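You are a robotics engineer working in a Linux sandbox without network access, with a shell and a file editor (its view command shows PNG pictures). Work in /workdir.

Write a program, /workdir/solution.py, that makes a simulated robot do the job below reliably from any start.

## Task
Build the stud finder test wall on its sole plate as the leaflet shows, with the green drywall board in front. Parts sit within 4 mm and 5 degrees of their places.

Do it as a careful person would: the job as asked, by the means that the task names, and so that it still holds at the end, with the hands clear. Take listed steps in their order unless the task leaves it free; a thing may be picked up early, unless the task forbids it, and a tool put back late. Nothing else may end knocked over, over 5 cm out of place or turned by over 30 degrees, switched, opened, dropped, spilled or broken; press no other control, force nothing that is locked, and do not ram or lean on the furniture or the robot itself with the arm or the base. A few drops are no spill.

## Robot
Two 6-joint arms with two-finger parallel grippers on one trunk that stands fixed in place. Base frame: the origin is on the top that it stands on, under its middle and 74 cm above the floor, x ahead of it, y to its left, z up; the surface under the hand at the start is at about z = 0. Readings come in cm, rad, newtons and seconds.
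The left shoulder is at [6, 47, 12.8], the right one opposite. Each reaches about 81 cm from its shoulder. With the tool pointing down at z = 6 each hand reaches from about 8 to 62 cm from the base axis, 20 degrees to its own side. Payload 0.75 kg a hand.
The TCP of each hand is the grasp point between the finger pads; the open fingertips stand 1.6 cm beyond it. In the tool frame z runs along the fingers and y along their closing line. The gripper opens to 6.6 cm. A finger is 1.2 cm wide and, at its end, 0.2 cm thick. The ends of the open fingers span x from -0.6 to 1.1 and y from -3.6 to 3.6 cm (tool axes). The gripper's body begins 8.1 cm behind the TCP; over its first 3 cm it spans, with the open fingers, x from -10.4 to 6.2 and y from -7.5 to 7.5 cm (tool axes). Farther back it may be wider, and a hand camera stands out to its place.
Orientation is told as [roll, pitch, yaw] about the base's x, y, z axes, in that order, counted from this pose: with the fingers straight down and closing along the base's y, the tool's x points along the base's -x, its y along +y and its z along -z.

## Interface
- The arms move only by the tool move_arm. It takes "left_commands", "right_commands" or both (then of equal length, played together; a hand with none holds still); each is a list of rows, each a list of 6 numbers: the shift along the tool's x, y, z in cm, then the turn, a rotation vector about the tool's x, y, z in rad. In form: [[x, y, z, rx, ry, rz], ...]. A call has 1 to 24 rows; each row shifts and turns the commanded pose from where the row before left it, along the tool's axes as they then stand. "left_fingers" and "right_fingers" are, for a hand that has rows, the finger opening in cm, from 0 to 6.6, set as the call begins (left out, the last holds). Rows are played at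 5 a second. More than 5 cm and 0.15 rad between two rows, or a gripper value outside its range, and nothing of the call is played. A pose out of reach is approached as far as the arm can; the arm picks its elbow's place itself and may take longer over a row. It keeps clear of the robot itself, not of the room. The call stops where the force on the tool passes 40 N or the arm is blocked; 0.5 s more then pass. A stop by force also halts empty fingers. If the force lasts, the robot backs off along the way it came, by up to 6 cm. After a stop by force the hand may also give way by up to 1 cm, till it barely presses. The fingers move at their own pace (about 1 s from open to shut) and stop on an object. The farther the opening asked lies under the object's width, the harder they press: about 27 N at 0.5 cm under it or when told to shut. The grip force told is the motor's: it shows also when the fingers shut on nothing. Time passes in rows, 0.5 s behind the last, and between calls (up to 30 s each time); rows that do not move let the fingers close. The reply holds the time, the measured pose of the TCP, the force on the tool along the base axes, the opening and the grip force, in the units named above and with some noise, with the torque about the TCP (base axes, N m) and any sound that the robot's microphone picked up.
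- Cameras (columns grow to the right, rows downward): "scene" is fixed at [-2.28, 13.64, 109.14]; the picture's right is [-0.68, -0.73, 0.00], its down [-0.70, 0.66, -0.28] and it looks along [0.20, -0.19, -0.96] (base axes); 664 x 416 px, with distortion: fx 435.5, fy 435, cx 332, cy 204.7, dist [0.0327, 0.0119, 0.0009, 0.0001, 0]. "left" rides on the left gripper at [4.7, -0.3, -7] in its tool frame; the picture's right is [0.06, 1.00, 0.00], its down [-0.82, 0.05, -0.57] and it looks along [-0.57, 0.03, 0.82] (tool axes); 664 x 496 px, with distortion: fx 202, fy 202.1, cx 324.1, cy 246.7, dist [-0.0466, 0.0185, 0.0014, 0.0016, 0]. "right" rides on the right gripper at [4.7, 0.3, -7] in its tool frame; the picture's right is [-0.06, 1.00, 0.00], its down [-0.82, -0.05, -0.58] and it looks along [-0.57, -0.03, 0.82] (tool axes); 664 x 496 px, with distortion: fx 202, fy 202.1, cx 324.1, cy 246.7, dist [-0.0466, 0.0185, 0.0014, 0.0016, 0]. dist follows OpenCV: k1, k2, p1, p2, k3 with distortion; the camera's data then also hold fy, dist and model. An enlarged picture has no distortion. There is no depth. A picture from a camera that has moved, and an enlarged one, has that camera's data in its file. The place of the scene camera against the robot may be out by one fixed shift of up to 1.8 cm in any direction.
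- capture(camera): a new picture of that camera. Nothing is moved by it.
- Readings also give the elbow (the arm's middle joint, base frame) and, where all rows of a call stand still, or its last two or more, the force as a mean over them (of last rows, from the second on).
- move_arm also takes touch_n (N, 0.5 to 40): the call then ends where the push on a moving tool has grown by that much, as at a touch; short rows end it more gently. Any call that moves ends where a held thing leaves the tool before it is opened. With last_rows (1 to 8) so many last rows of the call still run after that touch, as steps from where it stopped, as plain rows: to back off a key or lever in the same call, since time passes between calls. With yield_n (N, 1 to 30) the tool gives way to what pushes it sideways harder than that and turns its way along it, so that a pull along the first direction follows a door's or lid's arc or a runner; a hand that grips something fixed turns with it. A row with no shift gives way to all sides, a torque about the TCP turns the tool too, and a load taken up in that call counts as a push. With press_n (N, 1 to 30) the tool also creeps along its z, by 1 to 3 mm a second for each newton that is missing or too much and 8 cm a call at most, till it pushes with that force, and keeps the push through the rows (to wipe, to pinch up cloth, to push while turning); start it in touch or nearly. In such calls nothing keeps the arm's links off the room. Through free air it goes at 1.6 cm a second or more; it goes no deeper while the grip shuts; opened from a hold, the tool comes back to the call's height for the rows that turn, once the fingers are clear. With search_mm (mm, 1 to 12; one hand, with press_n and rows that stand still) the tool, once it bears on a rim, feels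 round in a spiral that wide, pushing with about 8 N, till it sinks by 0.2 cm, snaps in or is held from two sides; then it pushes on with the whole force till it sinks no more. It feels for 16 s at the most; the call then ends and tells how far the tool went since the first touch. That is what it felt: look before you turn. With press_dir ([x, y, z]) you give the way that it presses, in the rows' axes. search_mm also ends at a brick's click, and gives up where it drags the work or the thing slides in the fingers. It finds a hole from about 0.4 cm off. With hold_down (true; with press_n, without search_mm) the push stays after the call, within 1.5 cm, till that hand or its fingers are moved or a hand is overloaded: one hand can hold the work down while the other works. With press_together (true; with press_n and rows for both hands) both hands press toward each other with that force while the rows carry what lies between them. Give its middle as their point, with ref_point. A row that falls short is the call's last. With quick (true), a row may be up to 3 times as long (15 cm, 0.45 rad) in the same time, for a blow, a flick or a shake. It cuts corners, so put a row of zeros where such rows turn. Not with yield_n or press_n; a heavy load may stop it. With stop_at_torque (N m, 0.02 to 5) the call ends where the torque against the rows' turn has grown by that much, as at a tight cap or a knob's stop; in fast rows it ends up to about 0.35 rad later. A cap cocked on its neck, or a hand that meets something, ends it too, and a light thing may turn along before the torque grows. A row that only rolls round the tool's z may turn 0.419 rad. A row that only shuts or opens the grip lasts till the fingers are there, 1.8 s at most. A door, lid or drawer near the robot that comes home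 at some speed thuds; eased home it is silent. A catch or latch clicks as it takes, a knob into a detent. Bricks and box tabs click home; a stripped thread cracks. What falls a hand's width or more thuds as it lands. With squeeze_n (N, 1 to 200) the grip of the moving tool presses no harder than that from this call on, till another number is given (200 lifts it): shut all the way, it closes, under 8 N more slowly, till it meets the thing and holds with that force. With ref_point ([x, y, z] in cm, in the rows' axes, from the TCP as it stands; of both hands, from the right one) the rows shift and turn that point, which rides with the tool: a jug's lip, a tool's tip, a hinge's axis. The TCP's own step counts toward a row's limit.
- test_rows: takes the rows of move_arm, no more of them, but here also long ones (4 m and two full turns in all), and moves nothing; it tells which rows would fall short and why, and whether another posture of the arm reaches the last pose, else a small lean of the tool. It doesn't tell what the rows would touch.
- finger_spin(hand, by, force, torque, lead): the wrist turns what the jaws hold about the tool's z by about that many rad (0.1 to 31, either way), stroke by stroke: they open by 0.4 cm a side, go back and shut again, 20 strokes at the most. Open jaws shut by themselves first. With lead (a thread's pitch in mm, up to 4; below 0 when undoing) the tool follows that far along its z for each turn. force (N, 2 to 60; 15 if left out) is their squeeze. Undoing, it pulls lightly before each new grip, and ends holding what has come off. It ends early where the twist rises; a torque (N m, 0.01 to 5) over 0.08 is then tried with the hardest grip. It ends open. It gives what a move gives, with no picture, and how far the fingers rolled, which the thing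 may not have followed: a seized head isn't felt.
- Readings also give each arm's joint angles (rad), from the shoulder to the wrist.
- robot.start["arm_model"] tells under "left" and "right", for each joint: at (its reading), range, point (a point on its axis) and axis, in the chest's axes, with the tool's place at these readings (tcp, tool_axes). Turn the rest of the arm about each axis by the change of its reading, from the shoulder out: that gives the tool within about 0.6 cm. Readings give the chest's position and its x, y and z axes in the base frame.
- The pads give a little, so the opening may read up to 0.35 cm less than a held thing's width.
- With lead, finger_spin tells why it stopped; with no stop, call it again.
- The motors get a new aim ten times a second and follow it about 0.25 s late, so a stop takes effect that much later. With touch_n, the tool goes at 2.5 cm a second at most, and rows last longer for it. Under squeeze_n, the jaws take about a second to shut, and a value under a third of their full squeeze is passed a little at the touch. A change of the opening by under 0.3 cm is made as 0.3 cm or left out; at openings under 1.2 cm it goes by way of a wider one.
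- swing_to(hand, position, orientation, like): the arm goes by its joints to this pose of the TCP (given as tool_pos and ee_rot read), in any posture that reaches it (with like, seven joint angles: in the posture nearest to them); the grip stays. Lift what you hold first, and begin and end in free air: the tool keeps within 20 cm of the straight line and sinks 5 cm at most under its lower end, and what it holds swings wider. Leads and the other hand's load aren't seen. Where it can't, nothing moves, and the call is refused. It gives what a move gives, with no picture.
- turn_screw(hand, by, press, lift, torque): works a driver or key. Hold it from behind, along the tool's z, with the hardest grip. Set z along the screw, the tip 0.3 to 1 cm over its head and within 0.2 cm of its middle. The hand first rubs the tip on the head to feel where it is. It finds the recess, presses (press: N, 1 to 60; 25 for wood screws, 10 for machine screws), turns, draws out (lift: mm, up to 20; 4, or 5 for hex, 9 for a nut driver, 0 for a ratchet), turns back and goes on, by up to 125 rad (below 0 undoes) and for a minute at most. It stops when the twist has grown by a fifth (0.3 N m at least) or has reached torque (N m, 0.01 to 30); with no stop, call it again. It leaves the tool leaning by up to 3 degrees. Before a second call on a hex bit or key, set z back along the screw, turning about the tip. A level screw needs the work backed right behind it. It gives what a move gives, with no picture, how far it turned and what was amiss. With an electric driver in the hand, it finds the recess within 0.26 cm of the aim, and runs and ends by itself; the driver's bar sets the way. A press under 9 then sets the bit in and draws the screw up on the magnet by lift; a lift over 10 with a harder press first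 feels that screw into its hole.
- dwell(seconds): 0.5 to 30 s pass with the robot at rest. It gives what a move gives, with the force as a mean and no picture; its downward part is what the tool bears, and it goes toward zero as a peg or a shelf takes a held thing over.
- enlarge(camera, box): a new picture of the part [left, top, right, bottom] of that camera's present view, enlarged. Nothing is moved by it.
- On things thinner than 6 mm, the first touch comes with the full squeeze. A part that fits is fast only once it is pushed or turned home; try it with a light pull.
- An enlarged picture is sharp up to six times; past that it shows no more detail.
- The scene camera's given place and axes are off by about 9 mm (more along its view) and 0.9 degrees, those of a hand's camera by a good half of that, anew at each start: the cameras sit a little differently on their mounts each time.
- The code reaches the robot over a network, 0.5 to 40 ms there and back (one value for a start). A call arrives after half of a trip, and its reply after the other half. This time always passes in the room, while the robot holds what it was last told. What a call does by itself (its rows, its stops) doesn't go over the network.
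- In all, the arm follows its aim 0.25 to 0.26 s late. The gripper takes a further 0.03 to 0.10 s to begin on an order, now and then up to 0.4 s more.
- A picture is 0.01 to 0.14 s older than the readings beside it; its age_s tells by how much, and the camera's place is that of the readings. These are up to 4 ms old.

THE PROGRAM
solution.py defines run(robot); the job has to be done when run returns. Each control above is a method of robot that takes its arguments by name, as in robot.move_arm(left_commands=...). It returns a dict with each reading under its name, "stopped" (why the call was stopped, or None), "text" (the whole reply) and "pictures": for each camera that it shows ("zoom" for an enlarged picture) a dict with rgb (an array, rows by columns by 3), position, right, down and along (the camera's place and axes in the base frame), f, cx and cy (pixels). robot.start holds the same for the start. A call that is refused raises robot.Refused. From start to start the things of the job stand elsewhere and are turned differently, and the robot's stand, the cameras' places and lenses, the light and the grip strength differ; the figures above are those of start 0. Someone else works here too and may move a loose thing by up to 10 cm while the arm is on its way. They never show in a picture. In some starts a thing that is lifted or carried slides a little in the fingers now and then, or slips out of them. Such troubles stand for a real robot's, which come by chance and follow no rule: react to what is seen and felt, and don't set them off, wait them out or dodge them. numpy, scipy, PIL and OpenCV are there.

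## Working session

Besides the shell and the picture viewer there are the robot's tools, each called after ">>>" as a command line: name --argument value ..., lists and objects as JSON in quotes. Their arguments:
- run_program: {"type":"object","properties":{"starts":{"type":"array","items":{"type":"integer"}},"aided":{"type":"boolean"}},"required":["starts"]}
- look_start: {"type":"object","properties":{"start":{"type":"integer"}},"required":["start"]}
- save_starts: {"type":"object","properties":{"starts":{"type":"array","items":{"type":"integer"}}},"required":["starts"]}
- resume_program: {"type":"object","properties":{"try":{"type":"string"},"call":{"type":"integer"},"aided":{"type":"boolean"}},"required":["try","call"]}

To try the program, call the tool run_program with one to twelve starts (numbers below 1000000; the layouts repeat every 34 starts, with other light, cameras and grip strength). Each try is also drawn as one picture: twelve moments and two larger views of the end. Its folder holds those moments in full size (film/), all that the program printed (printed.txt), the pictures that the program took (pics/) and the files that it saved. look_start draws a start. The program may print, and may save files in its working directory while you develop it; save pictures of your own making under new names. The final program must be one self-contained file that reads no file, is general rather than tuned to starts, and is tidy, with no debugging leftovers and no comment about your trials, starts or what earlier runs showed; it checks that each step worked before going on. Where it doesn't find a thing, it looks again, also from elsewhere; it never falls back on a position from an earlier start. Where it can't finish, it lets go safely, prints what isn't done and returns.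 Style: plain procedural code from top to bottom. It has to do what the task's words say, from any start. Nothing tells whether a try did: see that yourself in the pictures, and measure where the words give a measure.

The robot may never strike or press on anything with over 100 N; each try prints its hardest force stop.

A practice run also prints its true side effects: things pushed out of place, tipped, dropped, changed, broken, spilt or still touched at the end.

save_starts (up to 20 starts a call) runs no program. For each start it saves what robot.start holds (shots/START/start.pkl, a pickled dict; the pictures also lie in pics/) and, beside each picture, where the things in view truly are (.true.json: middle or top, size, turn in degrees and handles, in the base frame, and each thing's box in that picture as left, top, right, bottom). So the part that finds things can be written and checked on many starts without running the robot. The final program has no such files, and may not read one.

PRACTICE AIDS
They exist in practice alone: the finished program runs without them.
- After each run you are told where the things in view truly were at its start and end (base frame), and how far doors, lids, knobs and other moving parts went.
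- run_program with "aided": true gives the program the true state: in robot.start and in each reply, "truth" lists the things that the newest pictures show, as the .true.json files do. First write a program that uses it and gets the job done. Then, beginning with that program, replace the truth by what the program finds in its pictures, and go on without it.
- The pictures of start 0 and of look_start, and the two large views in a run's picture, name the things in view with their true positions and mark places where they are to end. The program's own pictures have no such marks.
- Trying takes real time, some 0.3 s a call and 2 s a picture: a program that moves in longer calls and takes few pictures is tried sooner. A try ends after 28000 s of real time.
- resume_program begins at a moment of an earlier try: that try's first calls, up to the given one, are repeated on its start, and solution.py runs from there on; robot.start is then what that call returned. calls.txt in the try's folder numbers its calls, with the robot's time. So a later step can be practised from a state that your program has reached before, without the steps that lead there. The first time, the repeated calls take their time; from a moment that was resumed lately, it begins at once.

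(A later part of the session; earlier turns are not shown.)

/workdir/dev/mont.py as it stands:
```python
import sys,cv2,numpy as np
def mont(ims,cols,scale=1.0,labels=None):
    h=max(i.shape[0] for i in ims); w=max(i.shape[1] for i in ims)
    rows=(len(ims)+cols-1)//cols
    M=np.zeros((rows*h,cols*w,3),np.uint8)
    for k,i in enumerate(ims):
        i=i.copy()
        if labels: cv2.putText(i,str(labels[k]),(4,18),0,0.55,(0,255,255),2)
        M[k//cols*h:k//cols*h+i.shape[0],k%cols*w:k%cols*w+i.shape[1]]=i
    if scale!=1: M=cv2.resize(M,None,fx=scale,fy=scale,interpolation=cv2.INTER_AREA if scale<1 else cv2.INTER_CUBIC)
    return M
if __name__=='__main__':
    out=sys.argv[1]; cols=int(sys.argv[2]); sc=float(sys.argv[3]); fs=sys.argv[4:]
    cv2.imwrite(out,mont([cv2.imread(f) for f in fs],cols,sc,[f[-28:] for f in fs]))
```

>>> run_program --starts '[4099,4111,4113,4102,4096,4105]' --aided false

```text
start 4099: the program ran to its end; ended at 948 s after 557 calls; force stops 0; side effects: none; picture: runs/031_start4099/film.png
truly, at the start (base frame, cm): pine stud middle [33.7, 29.3, 6.7], turned -87.0 degrees; steel stud middle [39.9, 25.5, 6.7], turned 57.0 degrees; pine stud middle [30.4, 18.7, 6.7], turned -94.0 degrees; top plate middle [20.0, 26.9, 0.9], turned -78.0 degrees; copper pipe middle [15.2, -17.4, 8.5], turned -93.0 degrees; white pipe middle [14.9, -23.9, 8.5], turned -93.0 degrees; blue conduit middle [14.5, -30.4, 8.5], turned -93.0 degrees; drywall board middle [35.3, -40.1, 7.3], turned -59.0 degrees; plywood board middle [40.5, -37.1, 7.3], turned -59.0 degrees; test wall leaflet middle [57.0, 2.1, 13.3], turned -84.0 degrees; pipe block middle [14.9, -23.9, 1.5], turned -93.0 degrees; board stand middle [37.9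, -38.6, 1.3], turned -59.0 degrees
truly, at the end (base frame, cm): pine stud middle [31.0, 7.8, 7.9], turned -90.0 degrees; steel stud middle [31.0, -3.0, 7.9], turned 90.0 degrees; pine stud middle [31.0, -13.8, 7.9], turned 90.0 degrees; top plate middle [31.1, -3.0, 13.4], turned -90.0 degrees; copper pipe middle [31.1, 2.3, 9.1], turned -118.0 degrees; white pipe middle [31.0, -6.7, 9.1], turned -111.0 degrees; blue conduit middle [30.9, -10.3, 9.1], turned -94.0 degrees; drywall board middle [27.8, -3.1, 7.7], turned -90.0 degrees; plywood board middle [34.2, -2.9, 7.7], turned -90.0 degrees; board stand middle [37.8, -38.6, 1.3], turned -60.0 degrees; pipe block middle [14.9, -23.9, 1.5], turned -93.0 degrees
The wall is built.

start 4111: the program ran to its end; ended at 1053 s after 647 calls; force stops 0; side effects: none; picture: runs/031_start4111/film.png
truly, at the start (base frame, cm): pine stud middle [23.2, 26.2, 6.7], turned -66.0 degrees; steel stud middle [41.0, 36.0, 6.7], turned 122.0 degrees; pine stud middle [32.0, 21.1, 6.7], turned -121.0 degrees; top plate middle [11.4, 25.8, 0.9], turned -114.0 degrees; copper pipe middle [24.0, -22.9, 8.5], turned -95.0 degrees; white pipe middle [23.5, -29.4, 8.5], turned -95.0 degrees; blue conduit middle [22.9, -35.9, 8.5], turned -95.0 degrees; drywall board middle [38.9, -31.6, 7.3], turned -92.0 degrees; plywood board middle [44.9, -31.8, 7.3], turned -92.0 degrees; board stand middle [41.9, -31.7, 1.3], turned -92.0 degrees; pipe block middle [23.5, -29.4, 1.5], turned -95.0 degrees; test wall leaflet middle [57.6, 9.2, 13.3], turned -78.0 degrees; sanding block middle [67.0, -33.0, 1.5], turned -98.0 degrees; parts bin middle [63.0, -59.0, 6.3], turned -86.0 degrees
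truly, at the end (base frame, cm): pine stud middle [31.0, 7.8, 7.9], turned -90.0 degrees; steel stud middle [31.0, -3.0, 7.9], turned 90.0 degrees; pine stud middle [31.0, -13.8, 7.9], turned -90.0 degrees; top plate middle [30.9, -3.0, 13.4], turned -90.0 degrees; copper pipe middle [31.0, 2.5, 9.1], turned -112.0 degrees; white pipe middle [30.9, -6.9, 9.1], turned -93.0 degrees; blue conduit middle [31.0, -10.5, 9.1], turned -64.0 degrees; drywall board middle [27.8, -3.1, 7.7], turned -90.0 degrees; plywood board middle [34.2, -3.0, 7.7], turned -90.0 degrees; pipe block middle [23.4, -29.5, 1.5], turned -94.0 degrees; board stand middle [41.8, -31.7, 1.3], turned -92.0 degrees
Looking again: the top plate is no longer where it was
The wall is built.

start 4113: the program ran to its end; ended at 1008 s after 598 calls; force stops 0; side effects: none; picture: runs/031_start4113/film.png
truly, at the start (base frame, cm): pine stud middle [19.7, 11.2, 6.7], turned -74.0 degrees; steel stud middle [30.8, 23.1, 6.7], turned -97.0 degrees; pine stud middle [39.4, 5.2, 6.7], turned 169.0 degrees; top plate middle [11.2, 18.9, 0.9], turned 98.0 degrees; copper pipe middle [25.9, -33.6, 8.5], turned -73.0 degrees; white pipe middle [27.8, -39.8, 8.5], turned -73.0 degrees; blue conduit middle [29.7, -46.0, 8.5], turned -73.0 degrees; drywall board middle [43.4, -44.7, 7.3], turned -83.0 degrees; plywood board middle [49.4, -44.0, 7.3], turned -83.0 degrees; pipe block middle [27.8, -39.8, 1.5], turned -73.0 degrees; board stand middle [46.4, -44.3, 1.3], turned -83.0 degrees; sanding block middle [67.0, -43.0, 1.5], turned -98.0 degrees; parts bin middle [63.0, -69.0, 6.3], turned -86.0 degrees; test wall leaflet middle [59.5, -7.3, 13.3], turned -85.0 degrees
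truly, at the end (base frame, cm): pine stud middle [31.0, -2.2, 7.9], turned -90.0 degrees; steel stud middle [31.0, -13.0, 7.9], turned 90.0 degrees; pine stud middle [31.0, -23.8, 7.9], turned 90.0 degrees; top plate middle [31.1, -13.1, 13.4], turned -90.0 degrees; copper pipe middle [30.9, -7.7, 9.1], turned -42.0 degrees; white pipe middle [31.1, -16.9, 9.1], turned -56.0 degrees; blue conduit middle [31.0, -20.4, 9.1], turned -14.0 degrees; drywall board middle [27.8, -13.1, 7.7], turned -90.0 degrees; plywood board middle [34.2, -12.9, 7.7], turned -90.0 degrees; pipe block middle [27.8, -39.8, 1.5], turned -73.0 degrees; board stand middle [46.2, -44.4, 1.3], turned -83.0 degrees
The wall is built.

start 4102: the program ran to its end; ended at 1215 s after 700 calls; force stops 0; side effects: none; picture: runs/031_start4102/film.png
truly, at the start (base frame, cm): pine stud middle [26.6, 16.0, 6.7], turned -95.0 degrees; steel stud middle [41.0, 24.7, 6.7], turned -104.0 degrees; pine stud middle [40.8, 12.1, 6.7], turned -108.0 degrees; top plate middle [13.8, 26.3, 0.9], turned -121.0 degrees; copper pipe middle [28.2, -23.5, 8.5], turned -113.0 degrees; white pipe middle [25.7, -29.5, 8.5], turned -113.0 degrees; blue conduit middle [23.1, -35.5, 8.5], turned -113.0 degrees; drywall board middle [40.5, -37.7, 7.3], turned -86.0 degrees; plywood board middle [46.5, -37.2, 7.3], turned -86.0 degrees; test wall leaflet middle [55.8, 5.2, 13.3], turned -92.0 degrees; pipe block middle [25.7, -29.5, 1.5], turned -113.0 degrees; board stand middle [43.5, -37.5, 1.3], turned -86.0 degrees
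truly, at the end (base frame, cm): pine stud middle [31.0, 7.8, 7.9], turned -90.0 degrees; steel stud middle [31.0, -3.0, 7.9], turned -90.0 degrees; pine stud middle [31.0, -13.8, 7.9], turned -90.0 degrees; top plate middle [31.1, -3.1, 13.4], turned -90.0 degrees; copper pipe middle [31.0, 2.5, 9.1], turned -119.0 degrees; white pipe middle [31.0, -6.7, 9.1], turned -96.0 degrees; blue conduit middle [31.0, -10.5, 9.1], turned -63.0 degrees; drywall board middle [27.8, -3.1, 7.7], turned -90.0 degrees; plywood board middle [34.2, -3.1, 7.7], turned -90.0 degrees; pipe block middle [25.6, -29.5, 1.5], turned -113.0 degrees; board stand middle [43.5, -37.5, 1.3], turned -86.0 degrees
Looking again: the right arm cannot reach
Looking again: the plywood board is no longer where it was
Looking again: the right arm was stopped: stopped in row 5 (right hand): the held thing left the tool; the commanded pose is now the measured one
The wall is built.

start 4096: the program ran to its end; ended at 960 s after 575 calls; force stops 0; side effects: none; picture: runs/031_start4096/film.png
truly, at the start (base frame, cm): pine stud middle [28.5, 34.5, 6.7], turned -58.0 degrees; steel stud middle [33.8, 27.4, 6.7], turned -115.0 degrees; pine stud middle [35.6, 13.0, 6.7], turned -129.0 degrees; top plate middle [5.5, 22.4, 0.9], turned -55.0 degrees; copper pipe middle [7.2, -11.2, 8.5], turned -77.0 degrees; white pipe middle [8.7, -17.5, 8.5], turned -77.0 degrees; blue conduit middle [10.2, -23.8, 8.5], turned -77.0 degrees; drywall board middle [37.2, -32.4, 7.3], turned -88.0 degrees; plywood board middle [43.2, -32.2, 7.3], turned -88.0 degrees; board stand middle [40.2, -32.3, 1.3], turned -88.0 degrees; test wall leaflet middle [56.3, 18.9, 13.3], turned -88.0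 degrees; sanding block middle [62.0, -28.0, 1.5], turned -98.0 degrees; pipe block middle [8.7, -17.5, 1.5], turned -77.0 degrees; parts bin middle [58.0, -54.0, 6.3], turned -86.0 degrees
truly, at the end (base frame, cm): pine stud middle [26.0, 12.8, 7.9], turned -90.0 degrees; steel stud middle [26.0, 2.0, 7.9], turned -90.0 degrees; pine stud middle [26.0, -8.8, 7.9], turned -90.0 degrees; top plate middle [26.0, 2.0, 13.4], turned -90.0 degrees; copper pipe middle [25.9, 7.3, 9.1], turned -8.0 degrees; white pipe middle [26.0, -1.9, 9.1], turned -106.0 degrees; blue conduit middle [26.0, -5.4, 9.1], turned -79.0 degrees; drywall board middle [22.8, 1.9, 7.7], turned -90.0 degrees; plywood board middle [29.2, 2.0, 7.7], turned -90.0 degrees; board stand middle [40.1, -32.3, 1.3], turned -88.0 degrees; pipe block middle [8.7, -17.5, 1.5], turned -77.0 degrees
The wall is built.

start 4105: the program ran to its end; ended at 1053 s after 623 calls; force stops 0; side effects: none; picture: runs/031_start4105/film.png
truly, at the start (base frame, cm): pine stud middle [25.3, 29.0, 6.7], turned -14.0 degrees; steel stud middle [46.4, 36.6, 6.7], turned -97.0 degrees; pine stud middle [40.5, 25.3, 6.7], turned 55.0 degrees; top plate middle [10.5, 26.2, 0.9], turned -115.0 degrees; copper pipe middle [25.0, -19.7, 8.5], turned -128.0 degrees; white pipe middle [21.1, -24.8, 8.5], turned -128.0 degrees; blue conduit middle [17.1, -30.0, 8.5], turned -128.0 degrees; drywall board middle [38.3, -23.0, 7.3], turned -92.0 degrees; plywood board middle [44.3, -23.2, 7.3], turned -92.0 degrees; board stand middle [41.3, -23.1, 1.3], turned -92.0 degrees; pipe block middle [21.1, -24.8, 1.5], turned -128.0 degrees; test wall leaflet middle [60.7, 6.2, 13.3], turned -88.0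 degrees; sanding block middle [67.0, -23.0, 1.5], turned -98.0 degrees
truly, at the end (base frame, cm): pine stud middle [31.0, 17.8, 7.9], turned -90.0 degrees; steel stud middle [31.0, 7.0, 7.9], turned -90.0 degrees; pine stud middle [31.0, -3.8, 7.9], turned 90.0 degrees; top plate middle [31.0, 7.0, 13.4], turned -90.0 degrees; copper pipe middle [31.1, 12.4, 9.1], turned -140.0 degrees; white pipe middle [31.0, 3.2, 9.1], turned -121.0 degrees; blue conduit middle [31.1, -0.3, 9.1], turned -152.0 degrees; drywall board middle [27.8, 7.1, 7.7], turned -90.0 degrees; plywood board middle [34.2, 7.1, 7.7], turned -90.0 degrees; pipe block middle [21.0, -24.9, 1.5], turned -128.0 degrees; board stand middle [41.2, -23.1, 1.3], turned -92.0 degrees
Looking again: the top plate is no longer where it was
The wall is built.
```

```bash
cd /workdir; D=runs/031_start4102; ls $D/pics/*.png | awk -F/ '{print $4}' | sed 's/.png//; s/_zoom/z/; s/_right/R/; s/_left/L/' | tr '\n' ' '; echo; cat $D/printed.txt
```

```text
000L 000R 000_scene 006L 011R 014L 017L 020L 022L 025L 028R 032R 034R 037R 039R 048L 053L 056L 064z 071z 072z 074z 075z 083z 084z 092z 093z 101z 102z 115L 118L 120L 126z 131z 132z 134z 135z 138z 139z 141z 142z 149z 150z 160L 163L 166L 175z 182z 183z 186z 187z 196z 197z 203z 204z 218L 221L 224L 232z 237z 238z 240z 241z 250z 251z 256z 257z 263z 264z 276R 280R 282R 290z 295z 296z 298z 299z 303z 304z 315z 316z 320z 321z 324z 325z 338z 339z 356z 357z 362z 363z 375R 379R 381R 387z 392z 393z 395z 396z 400z 401z 404z 405z 409z 410z 412z 413z 425z 426z 431z 432z 443R 446R 448R 455z 461z 462z 464z 465z 467z 468z 470z 471z 475z 476z 479z 480z 484z 485z 491z 492z 497z 498z 508R 510R 514R 517R 524z 531z 553L 555L 557L 559L 561L 563R 566R 568R 570R 572R 579R 581R 587L 589L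 591L 593L 595L 597R 599R 601R 603R 605R 613R 615R 618R 623R 637L 639L 641L 644L 646L 648R 650R 652R 654R 656R 662R 664R 668R 670R 680z 684z 685z 688z 689z 694z 695z 697z 698z 702z 703z 715R 717R 720R 722R 730z 734z 735z 738z 739z 744z 745z 750z 751z 
Looking again: the right arm cannot reach
Looking again: the plywood board is no longer where it was
Looking again: the right arm was stopped: stopped in row 5 (right hand): the held thing left the tool; the commanded pose is now the measured one
The wall is built.
```

View /workdir/runs/031_start4102/film.png

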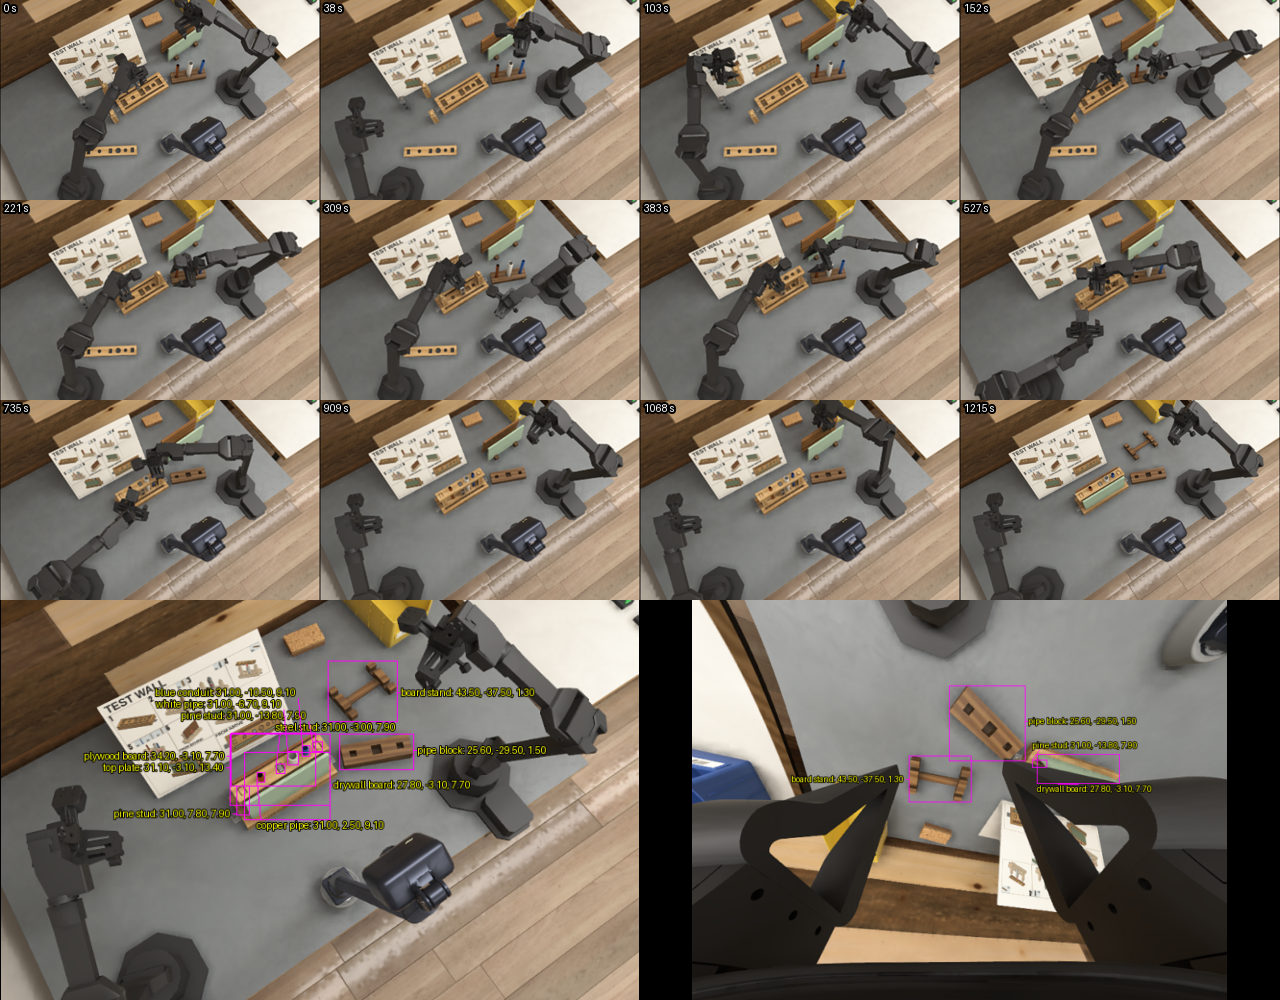

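```bash
cd /workdir && P=runs/031_start4102/pics; python dev/mont.py /tmp/m1.png 4 0.7 $P/508_right.png $P/510_right.png $P/517_right.png $P/524_zoom.png $P/531_zoom.png $P/579_right.png $P/581_right.png $P/613_right.png $P/615_right.png $P/618_right.png $P/623_right.png $P/670_right.png; sed -n '505,545p' runs/031_start4102/calls.txt | awk '{printf "%s:%s %s | ", $1,$2,$4}'
```

```text
505:843.8 capture | 506:846.1 move_arm | 507:846.1 capture | 508:848.7 move_arm | 509:848.7 capture | 510:852.0 move_arm | 511:852.0 capture | 512:854.4 move_arm | 513:854.4 capture | 514:857.7 move_arm | 515:857.7 capture | 516:860.0 move_arm | 517:860.0 capture | 518:862.6 move_arm | 519:862.6 capture | 520:865.9 move_arm | 521:865.9 capture | 522:868.5 move_arm | 523:868.5 capture | 524:893.3 test_rows | 525:893.3 test_rows | 526:893.3 test_rows | 527:893.3 test_rows | 528:898.6 move_arm | 529:899.7 move_arm | 530:899.7 capture | 531:901.8 move_arm | 532:901.8 capture | 533:903.5 move_arm | 534:908.8 move_arm | 535:909.9 move_arm | 536:913.0 move_arm | 537:913.0 capture | 538:915.4 move_arm | 539:915.4 capture | 540:917.9 move_arm | 541:917.9 capture | 542:921.3 move_arm | 543:921.3 capture | 544:923.6 move_arm | 545:923.6 capture | 
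```

View /tmp/m1.png

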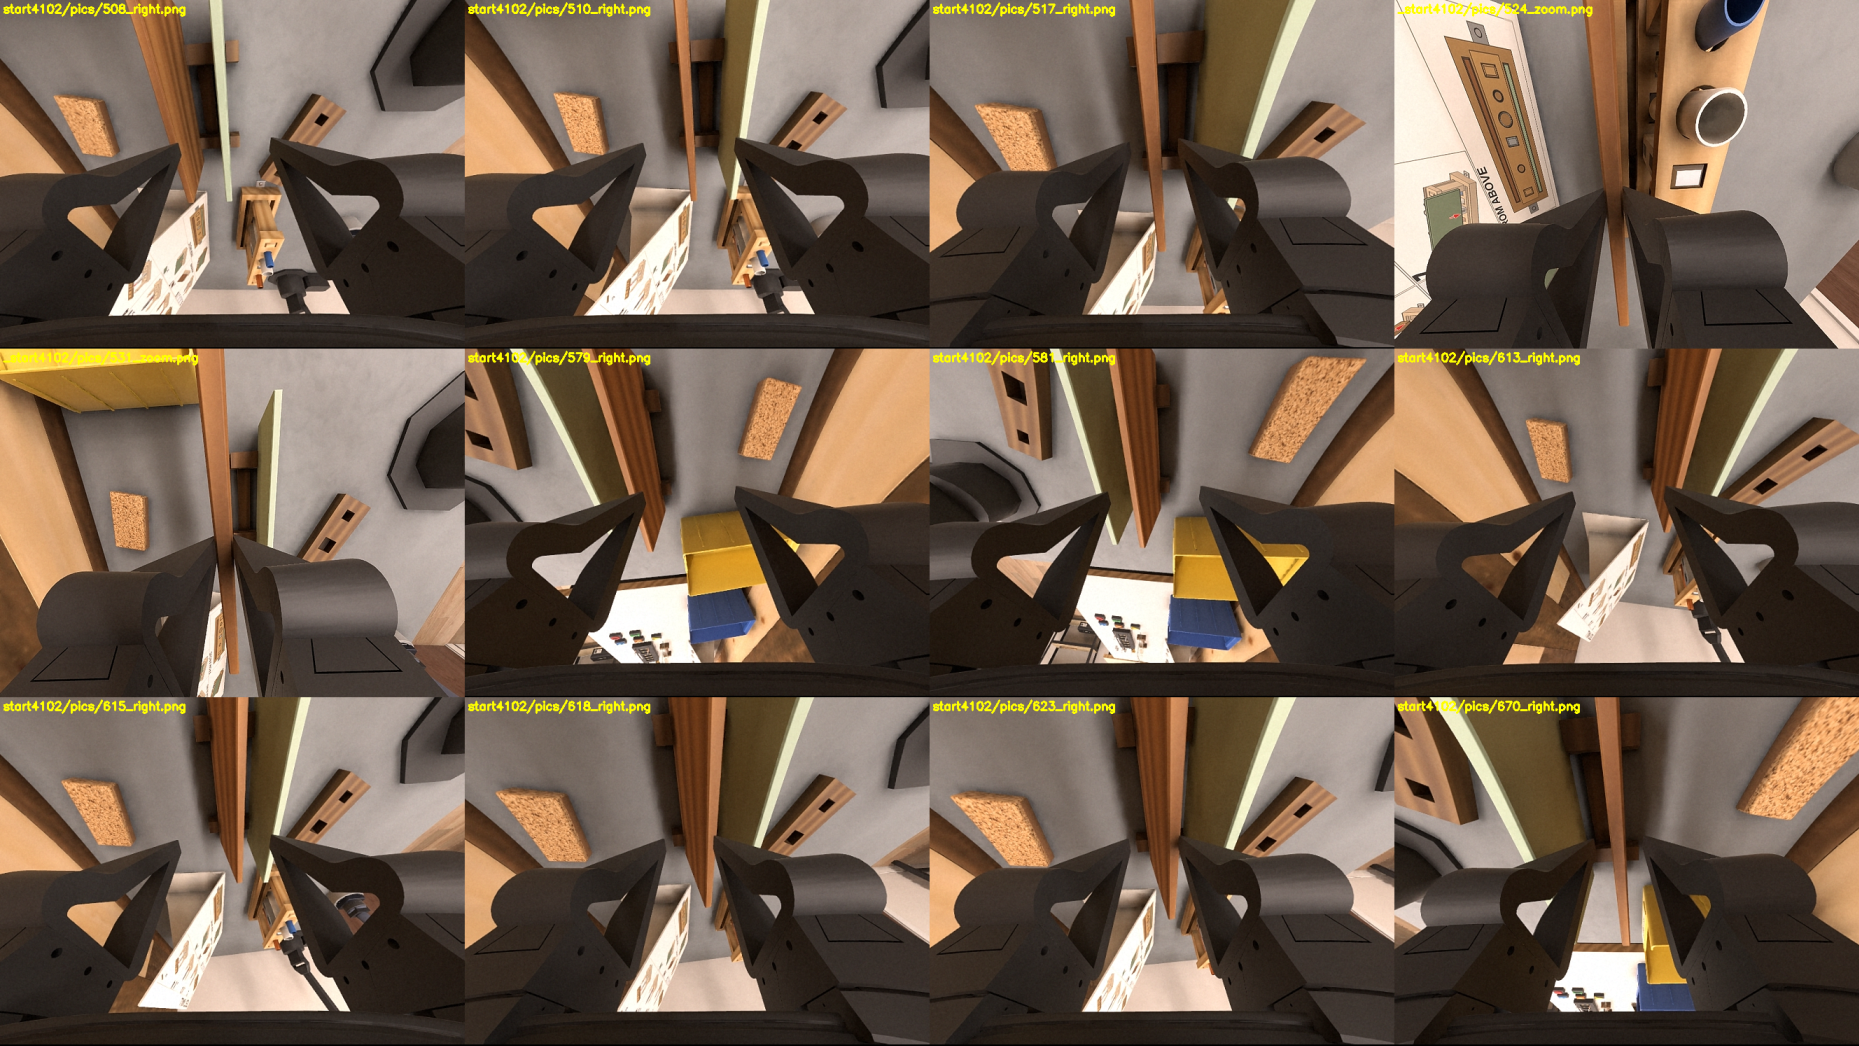

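```bash
cd /workdir && md5sum solution.py bak/solution_031.py && wc -l solution.py src/*.py && ls && ls -t tries 2>/dev/null | head
```

```text
6b5cd698742985f0f45c7c65faaf5925  solution.py
6b5cd698742985f0f45c7c65faaf5925  bak/solution_031.py
  2071 solution.py
   146 src/10_head.py
   175 src/20_shapes.py
   299 src/30_vision.py
   283 src/40_arms.py
   149 src/50_paths.py
   336 src/60_seeing.py
   256 src/70_planning.py
   423 src/80_job.py
  4138 total
bak
dev
pics
runs
shots
solution.py
src
start0
```

```bash
cd /workdir && cat src/80_job.py
```

```text
# ---------------------------------------------------------------- measuring a part against the wall

def align(view, wall, blockers):
    """The view shifted, as far as its hand may be off, to where it best shows the wall."""
    rows, T = [], view["T"]
    for thing in wall:
        others = [other for other in wall if other is not thing] + blockers
        edges = edges_in_view(view, thing, others)[0]
        directions = edges[:, 3:12].reshape(-1, 3) @ thing["T"][:3, :3].T
        points = apply(thing["T"], edges[:, :3])
        rows.append(np.c_[points, directions.reshape(-1, 9), edges[:, 12:]])
    shape = dict(edges=np.vstack(rows))
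    move = best_guess([view], shape, view["cov"], lambda moves: T @ moves @ inverse(T))
    return dict(view, T=T @ inverse(move))


def refit(views, wall, name, T, spread, blockers):
    """Copies of the views and of the wall, fitted with the named part starting out at T."""
    views, wall = [dict(view) for view in views], {key: dict(thing) for key, thing in wall.items()}
    part = wall[name]
    spreads = {key: WALL_SPREAD for key, thing in wall.items() if thing.get("seated")}
    spreads[name] = spread
    if part.get("hand"):
        part["grip"] = part["grip"] @ inverse(part["T"]) @ T
    part["T"] = T
    fit(views, wall, spreads, (4, 3, 2, 1.5), blockers)
    return views, wall


def square(thing):
    """Set a held part square to the pads and midway between them, as their grip does."""
    off = untwist(shift(*-PAD) @ thing["grip"] @ thing["hold"] @ shift(*PAD)) * SLIDES
    tool = thing["T"] @ inverse(thing["grip"])
    thing["grip"] = shift(*PAD) @ twist(off) @ shift(*-PAD) @ inverse(thing["hold"])
    thing["T"] = tool @ thing["grip"]


def close_view(world, hand, name, afresh):
    """An enlarged view of a part and what is around its foot; afresh, of the sole plate too."""
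    part, arms = world["things"][name], world["arms"]
    foot, corners = apply(part["T"], foot_of(part["shape"])), corners_of(part)
    if part.get("hand") == hand:
        pad = apply(tool_of(arms[hand]), [PAD])
        corners = np.vstack([pad, corners[np.linalg.norm(corners - pad, axis=1) > 6]])
    points = [corners] + [foot + step for step in np.vstack([np.eye(3), -np.eye(3)]) * 5]
    points += [corners_of(world["things"]["sole plate"])] * afresh
    return behind(look_closely(world, hand, np.vstack(points)), arm_solids(arms[OTHER[hand]]))


def nearby_pose(views, part, spread):
    """Where else, within a spread, the views suggest that a part is."""
    T, shape = part["T"], part["shape"]
    pivot = T @ inverse(part["grip"]) if part.get("hand") else T
    cov = np.diag((spread * (SLIDES + 0.1 if part.get("hand") else 1)) ** 2)
    local = inverse(pivot) @ T
    return pivot @ best_guess(views, shape, cov, lambda moves: pivot @ moves @ local) @ local


def slid_pose(views, part):
    """Where the views put a part that has slid up or down; a board may also slide along and tip."""
    T, shape = part["T"], part["shape"]
    along, tip = (1.5, 6) if shape["kind"] == "board" else (0, 0)
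    for scale, slack in ((1, 2.0), (0.2, 1.0)):
        moves = grid(spin(1, scale * ticks(tip, 1) * DEG),
                     scale * ticks(along, 0.25), [0], scale * ticks(2.4, 0.2))
        total = sum(scores([view], shape, T @ moves, slack * view["zoom"], 999) for view in views)
        T = T @ moves[np.argmax(total - 1e-4 * abs(moves[:, :3, 3]).sum(1))]
    return T


def watch(world, name, hands=HANDS, afresh=False):
    """Measure, with the cameras of these hands, how a part stands to the wall."""
    wall = wall_of(world, name)
    part, held = wall[name], bool(wall[name].get("hand"))
    blockers = [thing for key, thing in world["things"].items() if key not in wall]
    if held and afresh:
        square(part)
    views = [close_view(world, hand, name, afresh) for hand in hands]
    aligned = [align(view, [wall[key] for key in wall if key != name], blockers + [part])
               for view in views]
    trials = [refit(start, wall, name, part["T"], GRIP_SPREAD if held else SNUG_SPREAD, blockers)
              for start in (views, aligned)]
    views, wall = max(trials, key=lambda trial: merit(*trial[1].values()))
    spread, margin = (GRIP_SPREAD, 4) if held else (SEAT_SPREAD, 20)
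    for width in (1, 2.5, None):
        if agreement(wall[name]) > 0.8 and not afresh:
            break
        bare = [behind(view, blockers + [wall[key] for key in wall if key != name])
                for view in views]
        guess = (nearby_pose(bare, wall[name], width * spread) if width
                 else slid_pose(bare, wall[name]))
        trial = refit(views, wall, name, guess, spread, blockers)
        if (merit(trial[1][name]) > merit(wall[name]) + margin
                and merit(*trial[1].values()) > merit(*wall.values())):
            (views, wall), margin = trial, 4
    if agreement(wall[name]) < 0.4:
        if afresh:
            raise Trouble(f"the {name} is not where it should be")
        return watch(world, name, hands, afresh=True)
    for key, thing in wall.items():
        world["things"][key].update(thing)
    for view in views:
        learn(world["arms"][view["hand"]], view)


def post(world, hand, name, T):
    """Send the free hand to where it sees the part at T and the wall."""
    for vantage in vantages(world, hand, name, T)[:4]:
        try:
            return travel(world, hand, vantage, WIDE_OPEN)
        except Trouble:
            continue
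    raise Trouble(f"no view of the {name}")


# ---------------------------------------------------------------- taking a part and putting it down

def overhead(arm, T, rise):
    """T raised by as much of the rise as the arm comfortably reaches."""
    poses = grid([T], [0], [0], np.linspace(max(rise, 0), 0, 16))
    costs = strain(arm, poses)
    return poses[np.argmax(costs <= max(0.9, costs.min()))]


def sight(world, hand, name, reach):
    """Measure a resting part that is within reach of where it is expected; a board may lean."""
    arm, things = world["arms"][hand], world["things"]
    view, thing = look(world, hand), dict(things[name])
    others = [other for key, other in things.items() if name not in key]
    turned = [thing["T"]]
    if thing["shape"]["kind"] == "board" and reach > 1 and upright(thing):
        plumb = flat(*thing["T"][:3, 3], yaw_of(thing["T"]))
        turned += [plumb @ spin(0, tilt * DEG) for tilt in ticks(6, 3)]
    near = grid(turned, ticks(reach, reach / 8), ticks(reach, reach / 8))
    away = np.linalg.norm(near[:, :3, 3] - thing["T"][:3, 3], axis=1) / reach
    score = scores([behind(view, others)], thing["shape"], near, 2.5)
    thing["T"] = near[np.argmax(score - 0.03 * away)]
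    fit([view], {name: thing}, {name: resting_spread(thing) * reach / 4}, (6, 4, 3, 2),
        [other for key, other in things.items() if key != name])
    if thing["matched"] < 15 or agreement(thing) < 0.42:
        raise Trouble(f"the {name} is no longer where it was")
    learn(arm, view)
    remember(world, name, thing)


def pick(world, name, hand, hold):
    """Take a part, looking at it again as the hand comes nearer; at a board first from its side."""
    arm, things = world["arms"][hand], world["things"]
    width = width_in(things[name]["shape"], hold)
    top = corners_of(things[name])[:, 2].max()
    pad = apply(things[name]["T"] @ hold, PAD)[2]
    board = things[name]["shape"]["kind"] == "board"
    for sides, reach in [((-6, 6), 2.4), ((0,), 0.8)] if board else [((0,), 2.0)]:
        lookouts = [overhead(arm, things[name]["T"] @ shift(0, side, 0) @ hold,
                             max(OVERHEAD + 1.5, top + 5) - pad) for side in sides]
        travel(world, hand, min(lookouts, key=lambda T: strain(arm, T) - T[2, 3]), WIDE_OPEN)
        sight(world, hand, name, reach)
    rest(world, hand, 3, spread_for(world, name, width))
    above = top + 2.4 - pad
    for height, sideways in ((above, 0.3), (0, 0.15)):
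        settle(world, hand, raised(things[name]["T"] @ hold, above), 0.3, 1.0, tries=2, step=2.5)
        settle(world, hand, raised(things[name]["T"] @ hold, height), sideways, 0.2, tries=3)
        sight(world, hand, name, 0.8)
    thing = things[name]
    settle(world, hand, thing["T"] @ hold, 0.1, 0.15)
    rest(world, hand, 7, 0)
    if abs(arm["opening"] - width + 0.1) > 0.45:
        raise Trouble(f"the fingers missed the {name}")
    if distance_from_wall(world, thing) > 0:
        world["origins"][name] = thing["T"]
    grip = inverse(tool_of(arm)) @ thing["T"]
    thing.update(hand=hand, hold=hold, grip=grip, width=arm["opening"])
    square(thing)
    lift(world, name)


def lift(world, name):
    """Draw a held part straight up, slowly while it may be in an opening."""
    thing = world["things"][name]
    hand, arm = thing["hand"], world["arms"][thing["hand"]]
    glide(world, hand, overhead(arm, tool_of(arm), 3.5), 0.8)
    glide(world, hand, overhead(arm, tool_of(arm), OVERHEAD - corners_of(thing)[:, 2].min()), 2.0)


def withdraw(world, hand):
    """Raise an open hand straight up, clear of the parts."""
    arm = world["arms"][hand]
    for rise, step in ((3.5, 0.8), (OVERHEAD + 3, 2.0)):
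        rise = min(rise, OVERHEAD + 3 - tool_of(arm)[2, 3])
        if rise > 1:
            glide(world, hand, overhead(arm, tool_of(arm), rise), step)


def let_go(world, name):
    """Open the fingers a little and draw them up off the part."""
    thing = world["things"][name]
    hand = thing.pop("hand")
    rest(world, hand, 5, thing["width"] + EASE[thing["shape"]["kind"]])
    withdraw(world, hand)


def carry(world, name, T):
    """Take a held part over the other things, see if it has slid in the grip, and lower it to T."""
    thing = world["things"][name]
    hand, arm = thing["hand"], world["arms"][thing["hand"]]
    travel(world, hand, overhead(arm, T @ inverse(thing["grip"]), OVERHEAD - T[2, 3]))
    with contextlib.suppress(Trouble):
        watch(world, name, [hand], afresh=True)
    glide(world, hand, overhead(arm, T @ inverse(thing["grip"]), OVERHEAD - T[2, 3]), 2.0)
    glide(world, hand, T @ inverse(thing["grip"]), 2.0)


def steer(world, name, T, sideways, height, tries=5, step=1.0):
    """Bring a held part's foot to where T puts it."""
    thing = world["things"][name]
    foot = apply(thing["grip"], foot_of(thing["shape"]))
    settle(world, thing["hand"], T @ inverse(thing["grip"]), sideways, height, foot, tries, step)


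def heights_over(thing, T):
    """How far the corners of a part's foot are above where T puts them."""
    foot = foot_of(thing["shape"])
    return (apply(thing["T"], foot) - apply(T, foot))[:, 2]


def height_over(thing, T):
    return heights_over(thing, T).mean()


def set_down(world, name, spot):
    """Rest a held part on the table, or back in its holder."""
    thing = world["things"][name]
    carry(world, name, raised(spot, 4.5))
    for _ in range(6):
        steer(world, name, raised(spot, 3.0), 0.08, 0.3, 8)
        steer(world, name, raised(spot, 1.5), 9, 0.3, 1, 0.4)
        if height_over(thing, spot) < 1.9:
            break
    steer(world, name, raised(spot, 0.6), 0.15, 0.2)
    steer(world, name, raised(spot, -0.3), 9, 0.1, 2, 0.3)
    hand = thing["hand"]
    let_go(world, name)
    thing["T"] = spot
    park(world, hand)


def put_back(world, name):
    """Return a held part to where it was taken from; failing that, rest it on whatever is below."""
    thing = world["things"][name]
    try:
        lift(world, name)
        set_down(world, name, world["origins"][name])
    except (Trouble, KeyError):
        while thing.get("hand"):
            before = thing["T"]
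            with contextlib.suppress(Trouble):
                steer(world, name, raised(before, -1.0), 9, 0.3, 1, 0.4)
            if thing.get("hand") and height_over(thing, before) > -0.3:
                let_go(world, name)


# ---------------------------------------------------------------- setting a part in its seat

def line_up(world, name, T):
    """Hover a held part where a nod of the shoulder will bring it to T; say how far it went."""
    thing = world["things"][name]
    arm, before = world["arms"][thing["hand"]], apply(thing["T"], foot_of(thing["shape"]))
    q = joints_for(arm, T @ inverse(thing["grip"]))
    if np.isnan(q).any():
        raise Trouble(f"the {name} cannot be lined up")
    hover = true_links(arm, nod(arm, q, apply(thing["grip"], foot_of(thing["shape"])), -0.5))[2]
    steer(world, name, hover @ thing["grip"], AIM[thing["shape"]["kind"]], 0.22, 14)
    return np.linalg.norm(apply(thing["T"], foot_of(thing["shape"])) - before, axis=1).max()


def dip(world, name, T):
    """Raise or lower a held part to the height of T."""
    thing = world["things"][name]
    arm, foot = world["arms"][thing["hand"]], apply(thing["grip"], foot_of(thing["shape"]))
    follow(world, thing["hand"], nod(arm, arm["q"], foot, height_over(thing, T))[None], 0.6)
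    arm["in_step"] = False


def enter(world, name, seat, gate):
    """Line a part up over an opening and dip it in; lift and look again if it lands on the rim."""
    thing = world["things"][name]
    kind, rim = thing["shape"]["kind"], seat @ shift(0, 0, gate)
    post(world, OTHER[thing["hand"]], name, raised(rim, 0.5))
    watch(world, name, afresh=True)
    steer(world, name, raised(rim, 1.1), 0.2, 0.3)
    for attempt in range(18):
        for _ in range(3):
            watch(world, name)
            if gate > SHOULDER_Z:
                rim = through_hole(world, name, seat) @ shift(0, 0, gate)
            if line_up(world, name, rim) < 0.45:
                break
        dip(world, name, raised(rim, -PRESS[kind] - 0.02 * attempt))
        if -0.35 < height_over(thing, rim) < -0.12:
            dip(world, name, raised(thing["T"], -0.3))
        if height_over(thing, rim) < -0.25:
            watch(world, name)
            if height_over(thing, rim) < -0.3 and heights_over(thing, rim).max() < -0.15:
                return
        for _ in range(4):
            lowest = heights_over(thing, rim).min()
            if lowest < 0.2:
                dip(world, name, raised(thing["T"], 0.55 - lowest))
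    raise Trouble(f"the {name} does not go in")


def insert(world, name, seat):
    """Take a held part through its openings and down into its seat."""
    thing = world["things"][name]
    kind = thing["shape"]["kind"]
    outward = np.sign(world["places"][name][1])
    carry(world, name, seat @ shift(0, 2.0 * outward, GATES[kind][0] + 2.5))
    for gate in GATES[kind]:
        if gate != GATES[kind][0]:
            steer(world, name, seat @ shift(0, 0, gate + 1.5), 0.3, 0.3, 3, 0.8)
        enter(world, name, seat, gate)
    height = RELEASE[kind] or -0.15
    if kind == "board":
        tips = apply(seat @ inverse(thing["grip"]), [FINGER["tip"], FINGER["heel"]])
        height = np.clip(WALL_TOP - 0.15 - tips[:, 2].min(), 0.3, 1.5)
    steer(world, name, raised(seat, height), 9, 0.15, 3, 0.4)


def move_part(world, name):
    """Take a part to its seat and see how it sits there, or take it to a relay."""
    hand, hold, spot, last = choose(world, name)
    things = world["things"]
    try:
        pick(world, name, hand, hold)
        if not last:
            return set_down(world, name, spot)
        try:
            insert(world, name, spot)
        except Trouble:
            if not things[name].get("hand"):
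                raise
            lift(world, name)
            insert(world, name, spot)
        let_go(world, name)
    except MISHAPS:
        world["failures"].setdefault(name, []).append((hand, hold))
        if things[name].get("hand"):
            put_back(world, name)
        else:
            loose = width_in(things[name]["shape"], hold) + 0.9
            rest(world, hand, 5, max(world["arms"][hand]["opening"], loose))
            withdraw(world, hand)
        raise
    things[name]["T"] = spot
    watch(world, name, afresh=True)
    if not sits(world, name) or agreement(things[name]) < 0.65:
        post(world, hand, name, spot)
        things[name]["T"] = spot
        watch(world, name, afresh=True)
    for each in (hand, OTHER[hand]):
        park(world, each)


# ---------------------------------------------------------------- the job

def fit_part(world, name):
    """Bring one part to its place; after any trouble, look the table over and start again."""
    things, in_doubt, trouble = world["things"], False, f"the {name} does not stay in its place"
    for _ in range(8):
        try:
            if in_doubt or name not in things:
                take_stock(world)
            if name not in things:
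                raise Trouble(f"the {name} is nowhere to be seen")
            if not sits(world, name):
                move_part(world, name)
            if sits(world, name):
                things[name]["seated"] = True
                return
            in_doubt = False
        except MISHAPS as error:
            print(f"Looking again: {error}")
            in_doubt, trouble = True, error
    raise Trouble(trouble)


def places(world):
    """Each part's place on the sole plate, in the leaflet's order.  The pine stud that stands
    nearer goes first, to the end that lies away from the other one."""
    things = world["things"]
    first, second = sorted(("pine stud 1", "pine stud 2"),
                           key=lambda name: distance_from_wall(world, things[name]))
    end = np.sign(apply(inverse(things["sole plate"]["T"]), middle_of(things[second]))[0]) * STUD_X
    return {first: (-end, 0, FLOOR), second: (end, 0, FLOOR), "steel stud": (0, 0, FLOOR),
            "top plate": (0, 0, FLOOR + SHOULDER_Z), "copper pipe": (COPPER_X, 0, FLOOR),
            "white pipe": (WHITE_X, 0, FLOOR), "blue conduit": (BLUE_X, 0, FLOOR),
            "plywood board": (0, SLOT_Y, FLOOR), "drywall board": (0, -SLOT_Y, FLOOR)}


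def run(robot):
    """Find the kit, fit its parts one after another, and tell what is not in place."""
    world = {"robot": robot, "arms": {hand: new_arm(hand) for hand in HANDS},
             "things": {}, "last seen": {}, "origins": {}, "failures": {}}
    things = world["things"]
    note(world, robot.start)
    try:
        for hand, arm in world["arms"].items():
            swing(world, hand, arm["q"] + (0, -0.22, 0.06, 0, 0.06, 0))
            park(world, hand)
            calibrate_mount(world, hand)
        for _ in range(2):
            if not all(name in things for name in kit()):
                take_stock(world)
        if not all(name in things for name in ("sole plate", "pine stud 1", "pine stud 2")):
            raise Trouble("the sole plate or a pine stud is nowhere to be seen")
        world["places"] = places(world)
        for name in world["places"]:
            fit_part(world, name)
    except MISHAPS as trouble:
        print(f"Stopped: {trouble}")
    missing = [name for name in kit() if name != "leaflet"
               and not (things.get(name, {}).get("seated") and sits(world, name))]
    print("Not in place: " + ", ".join(missing) if missing else "The wall is built.")
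```

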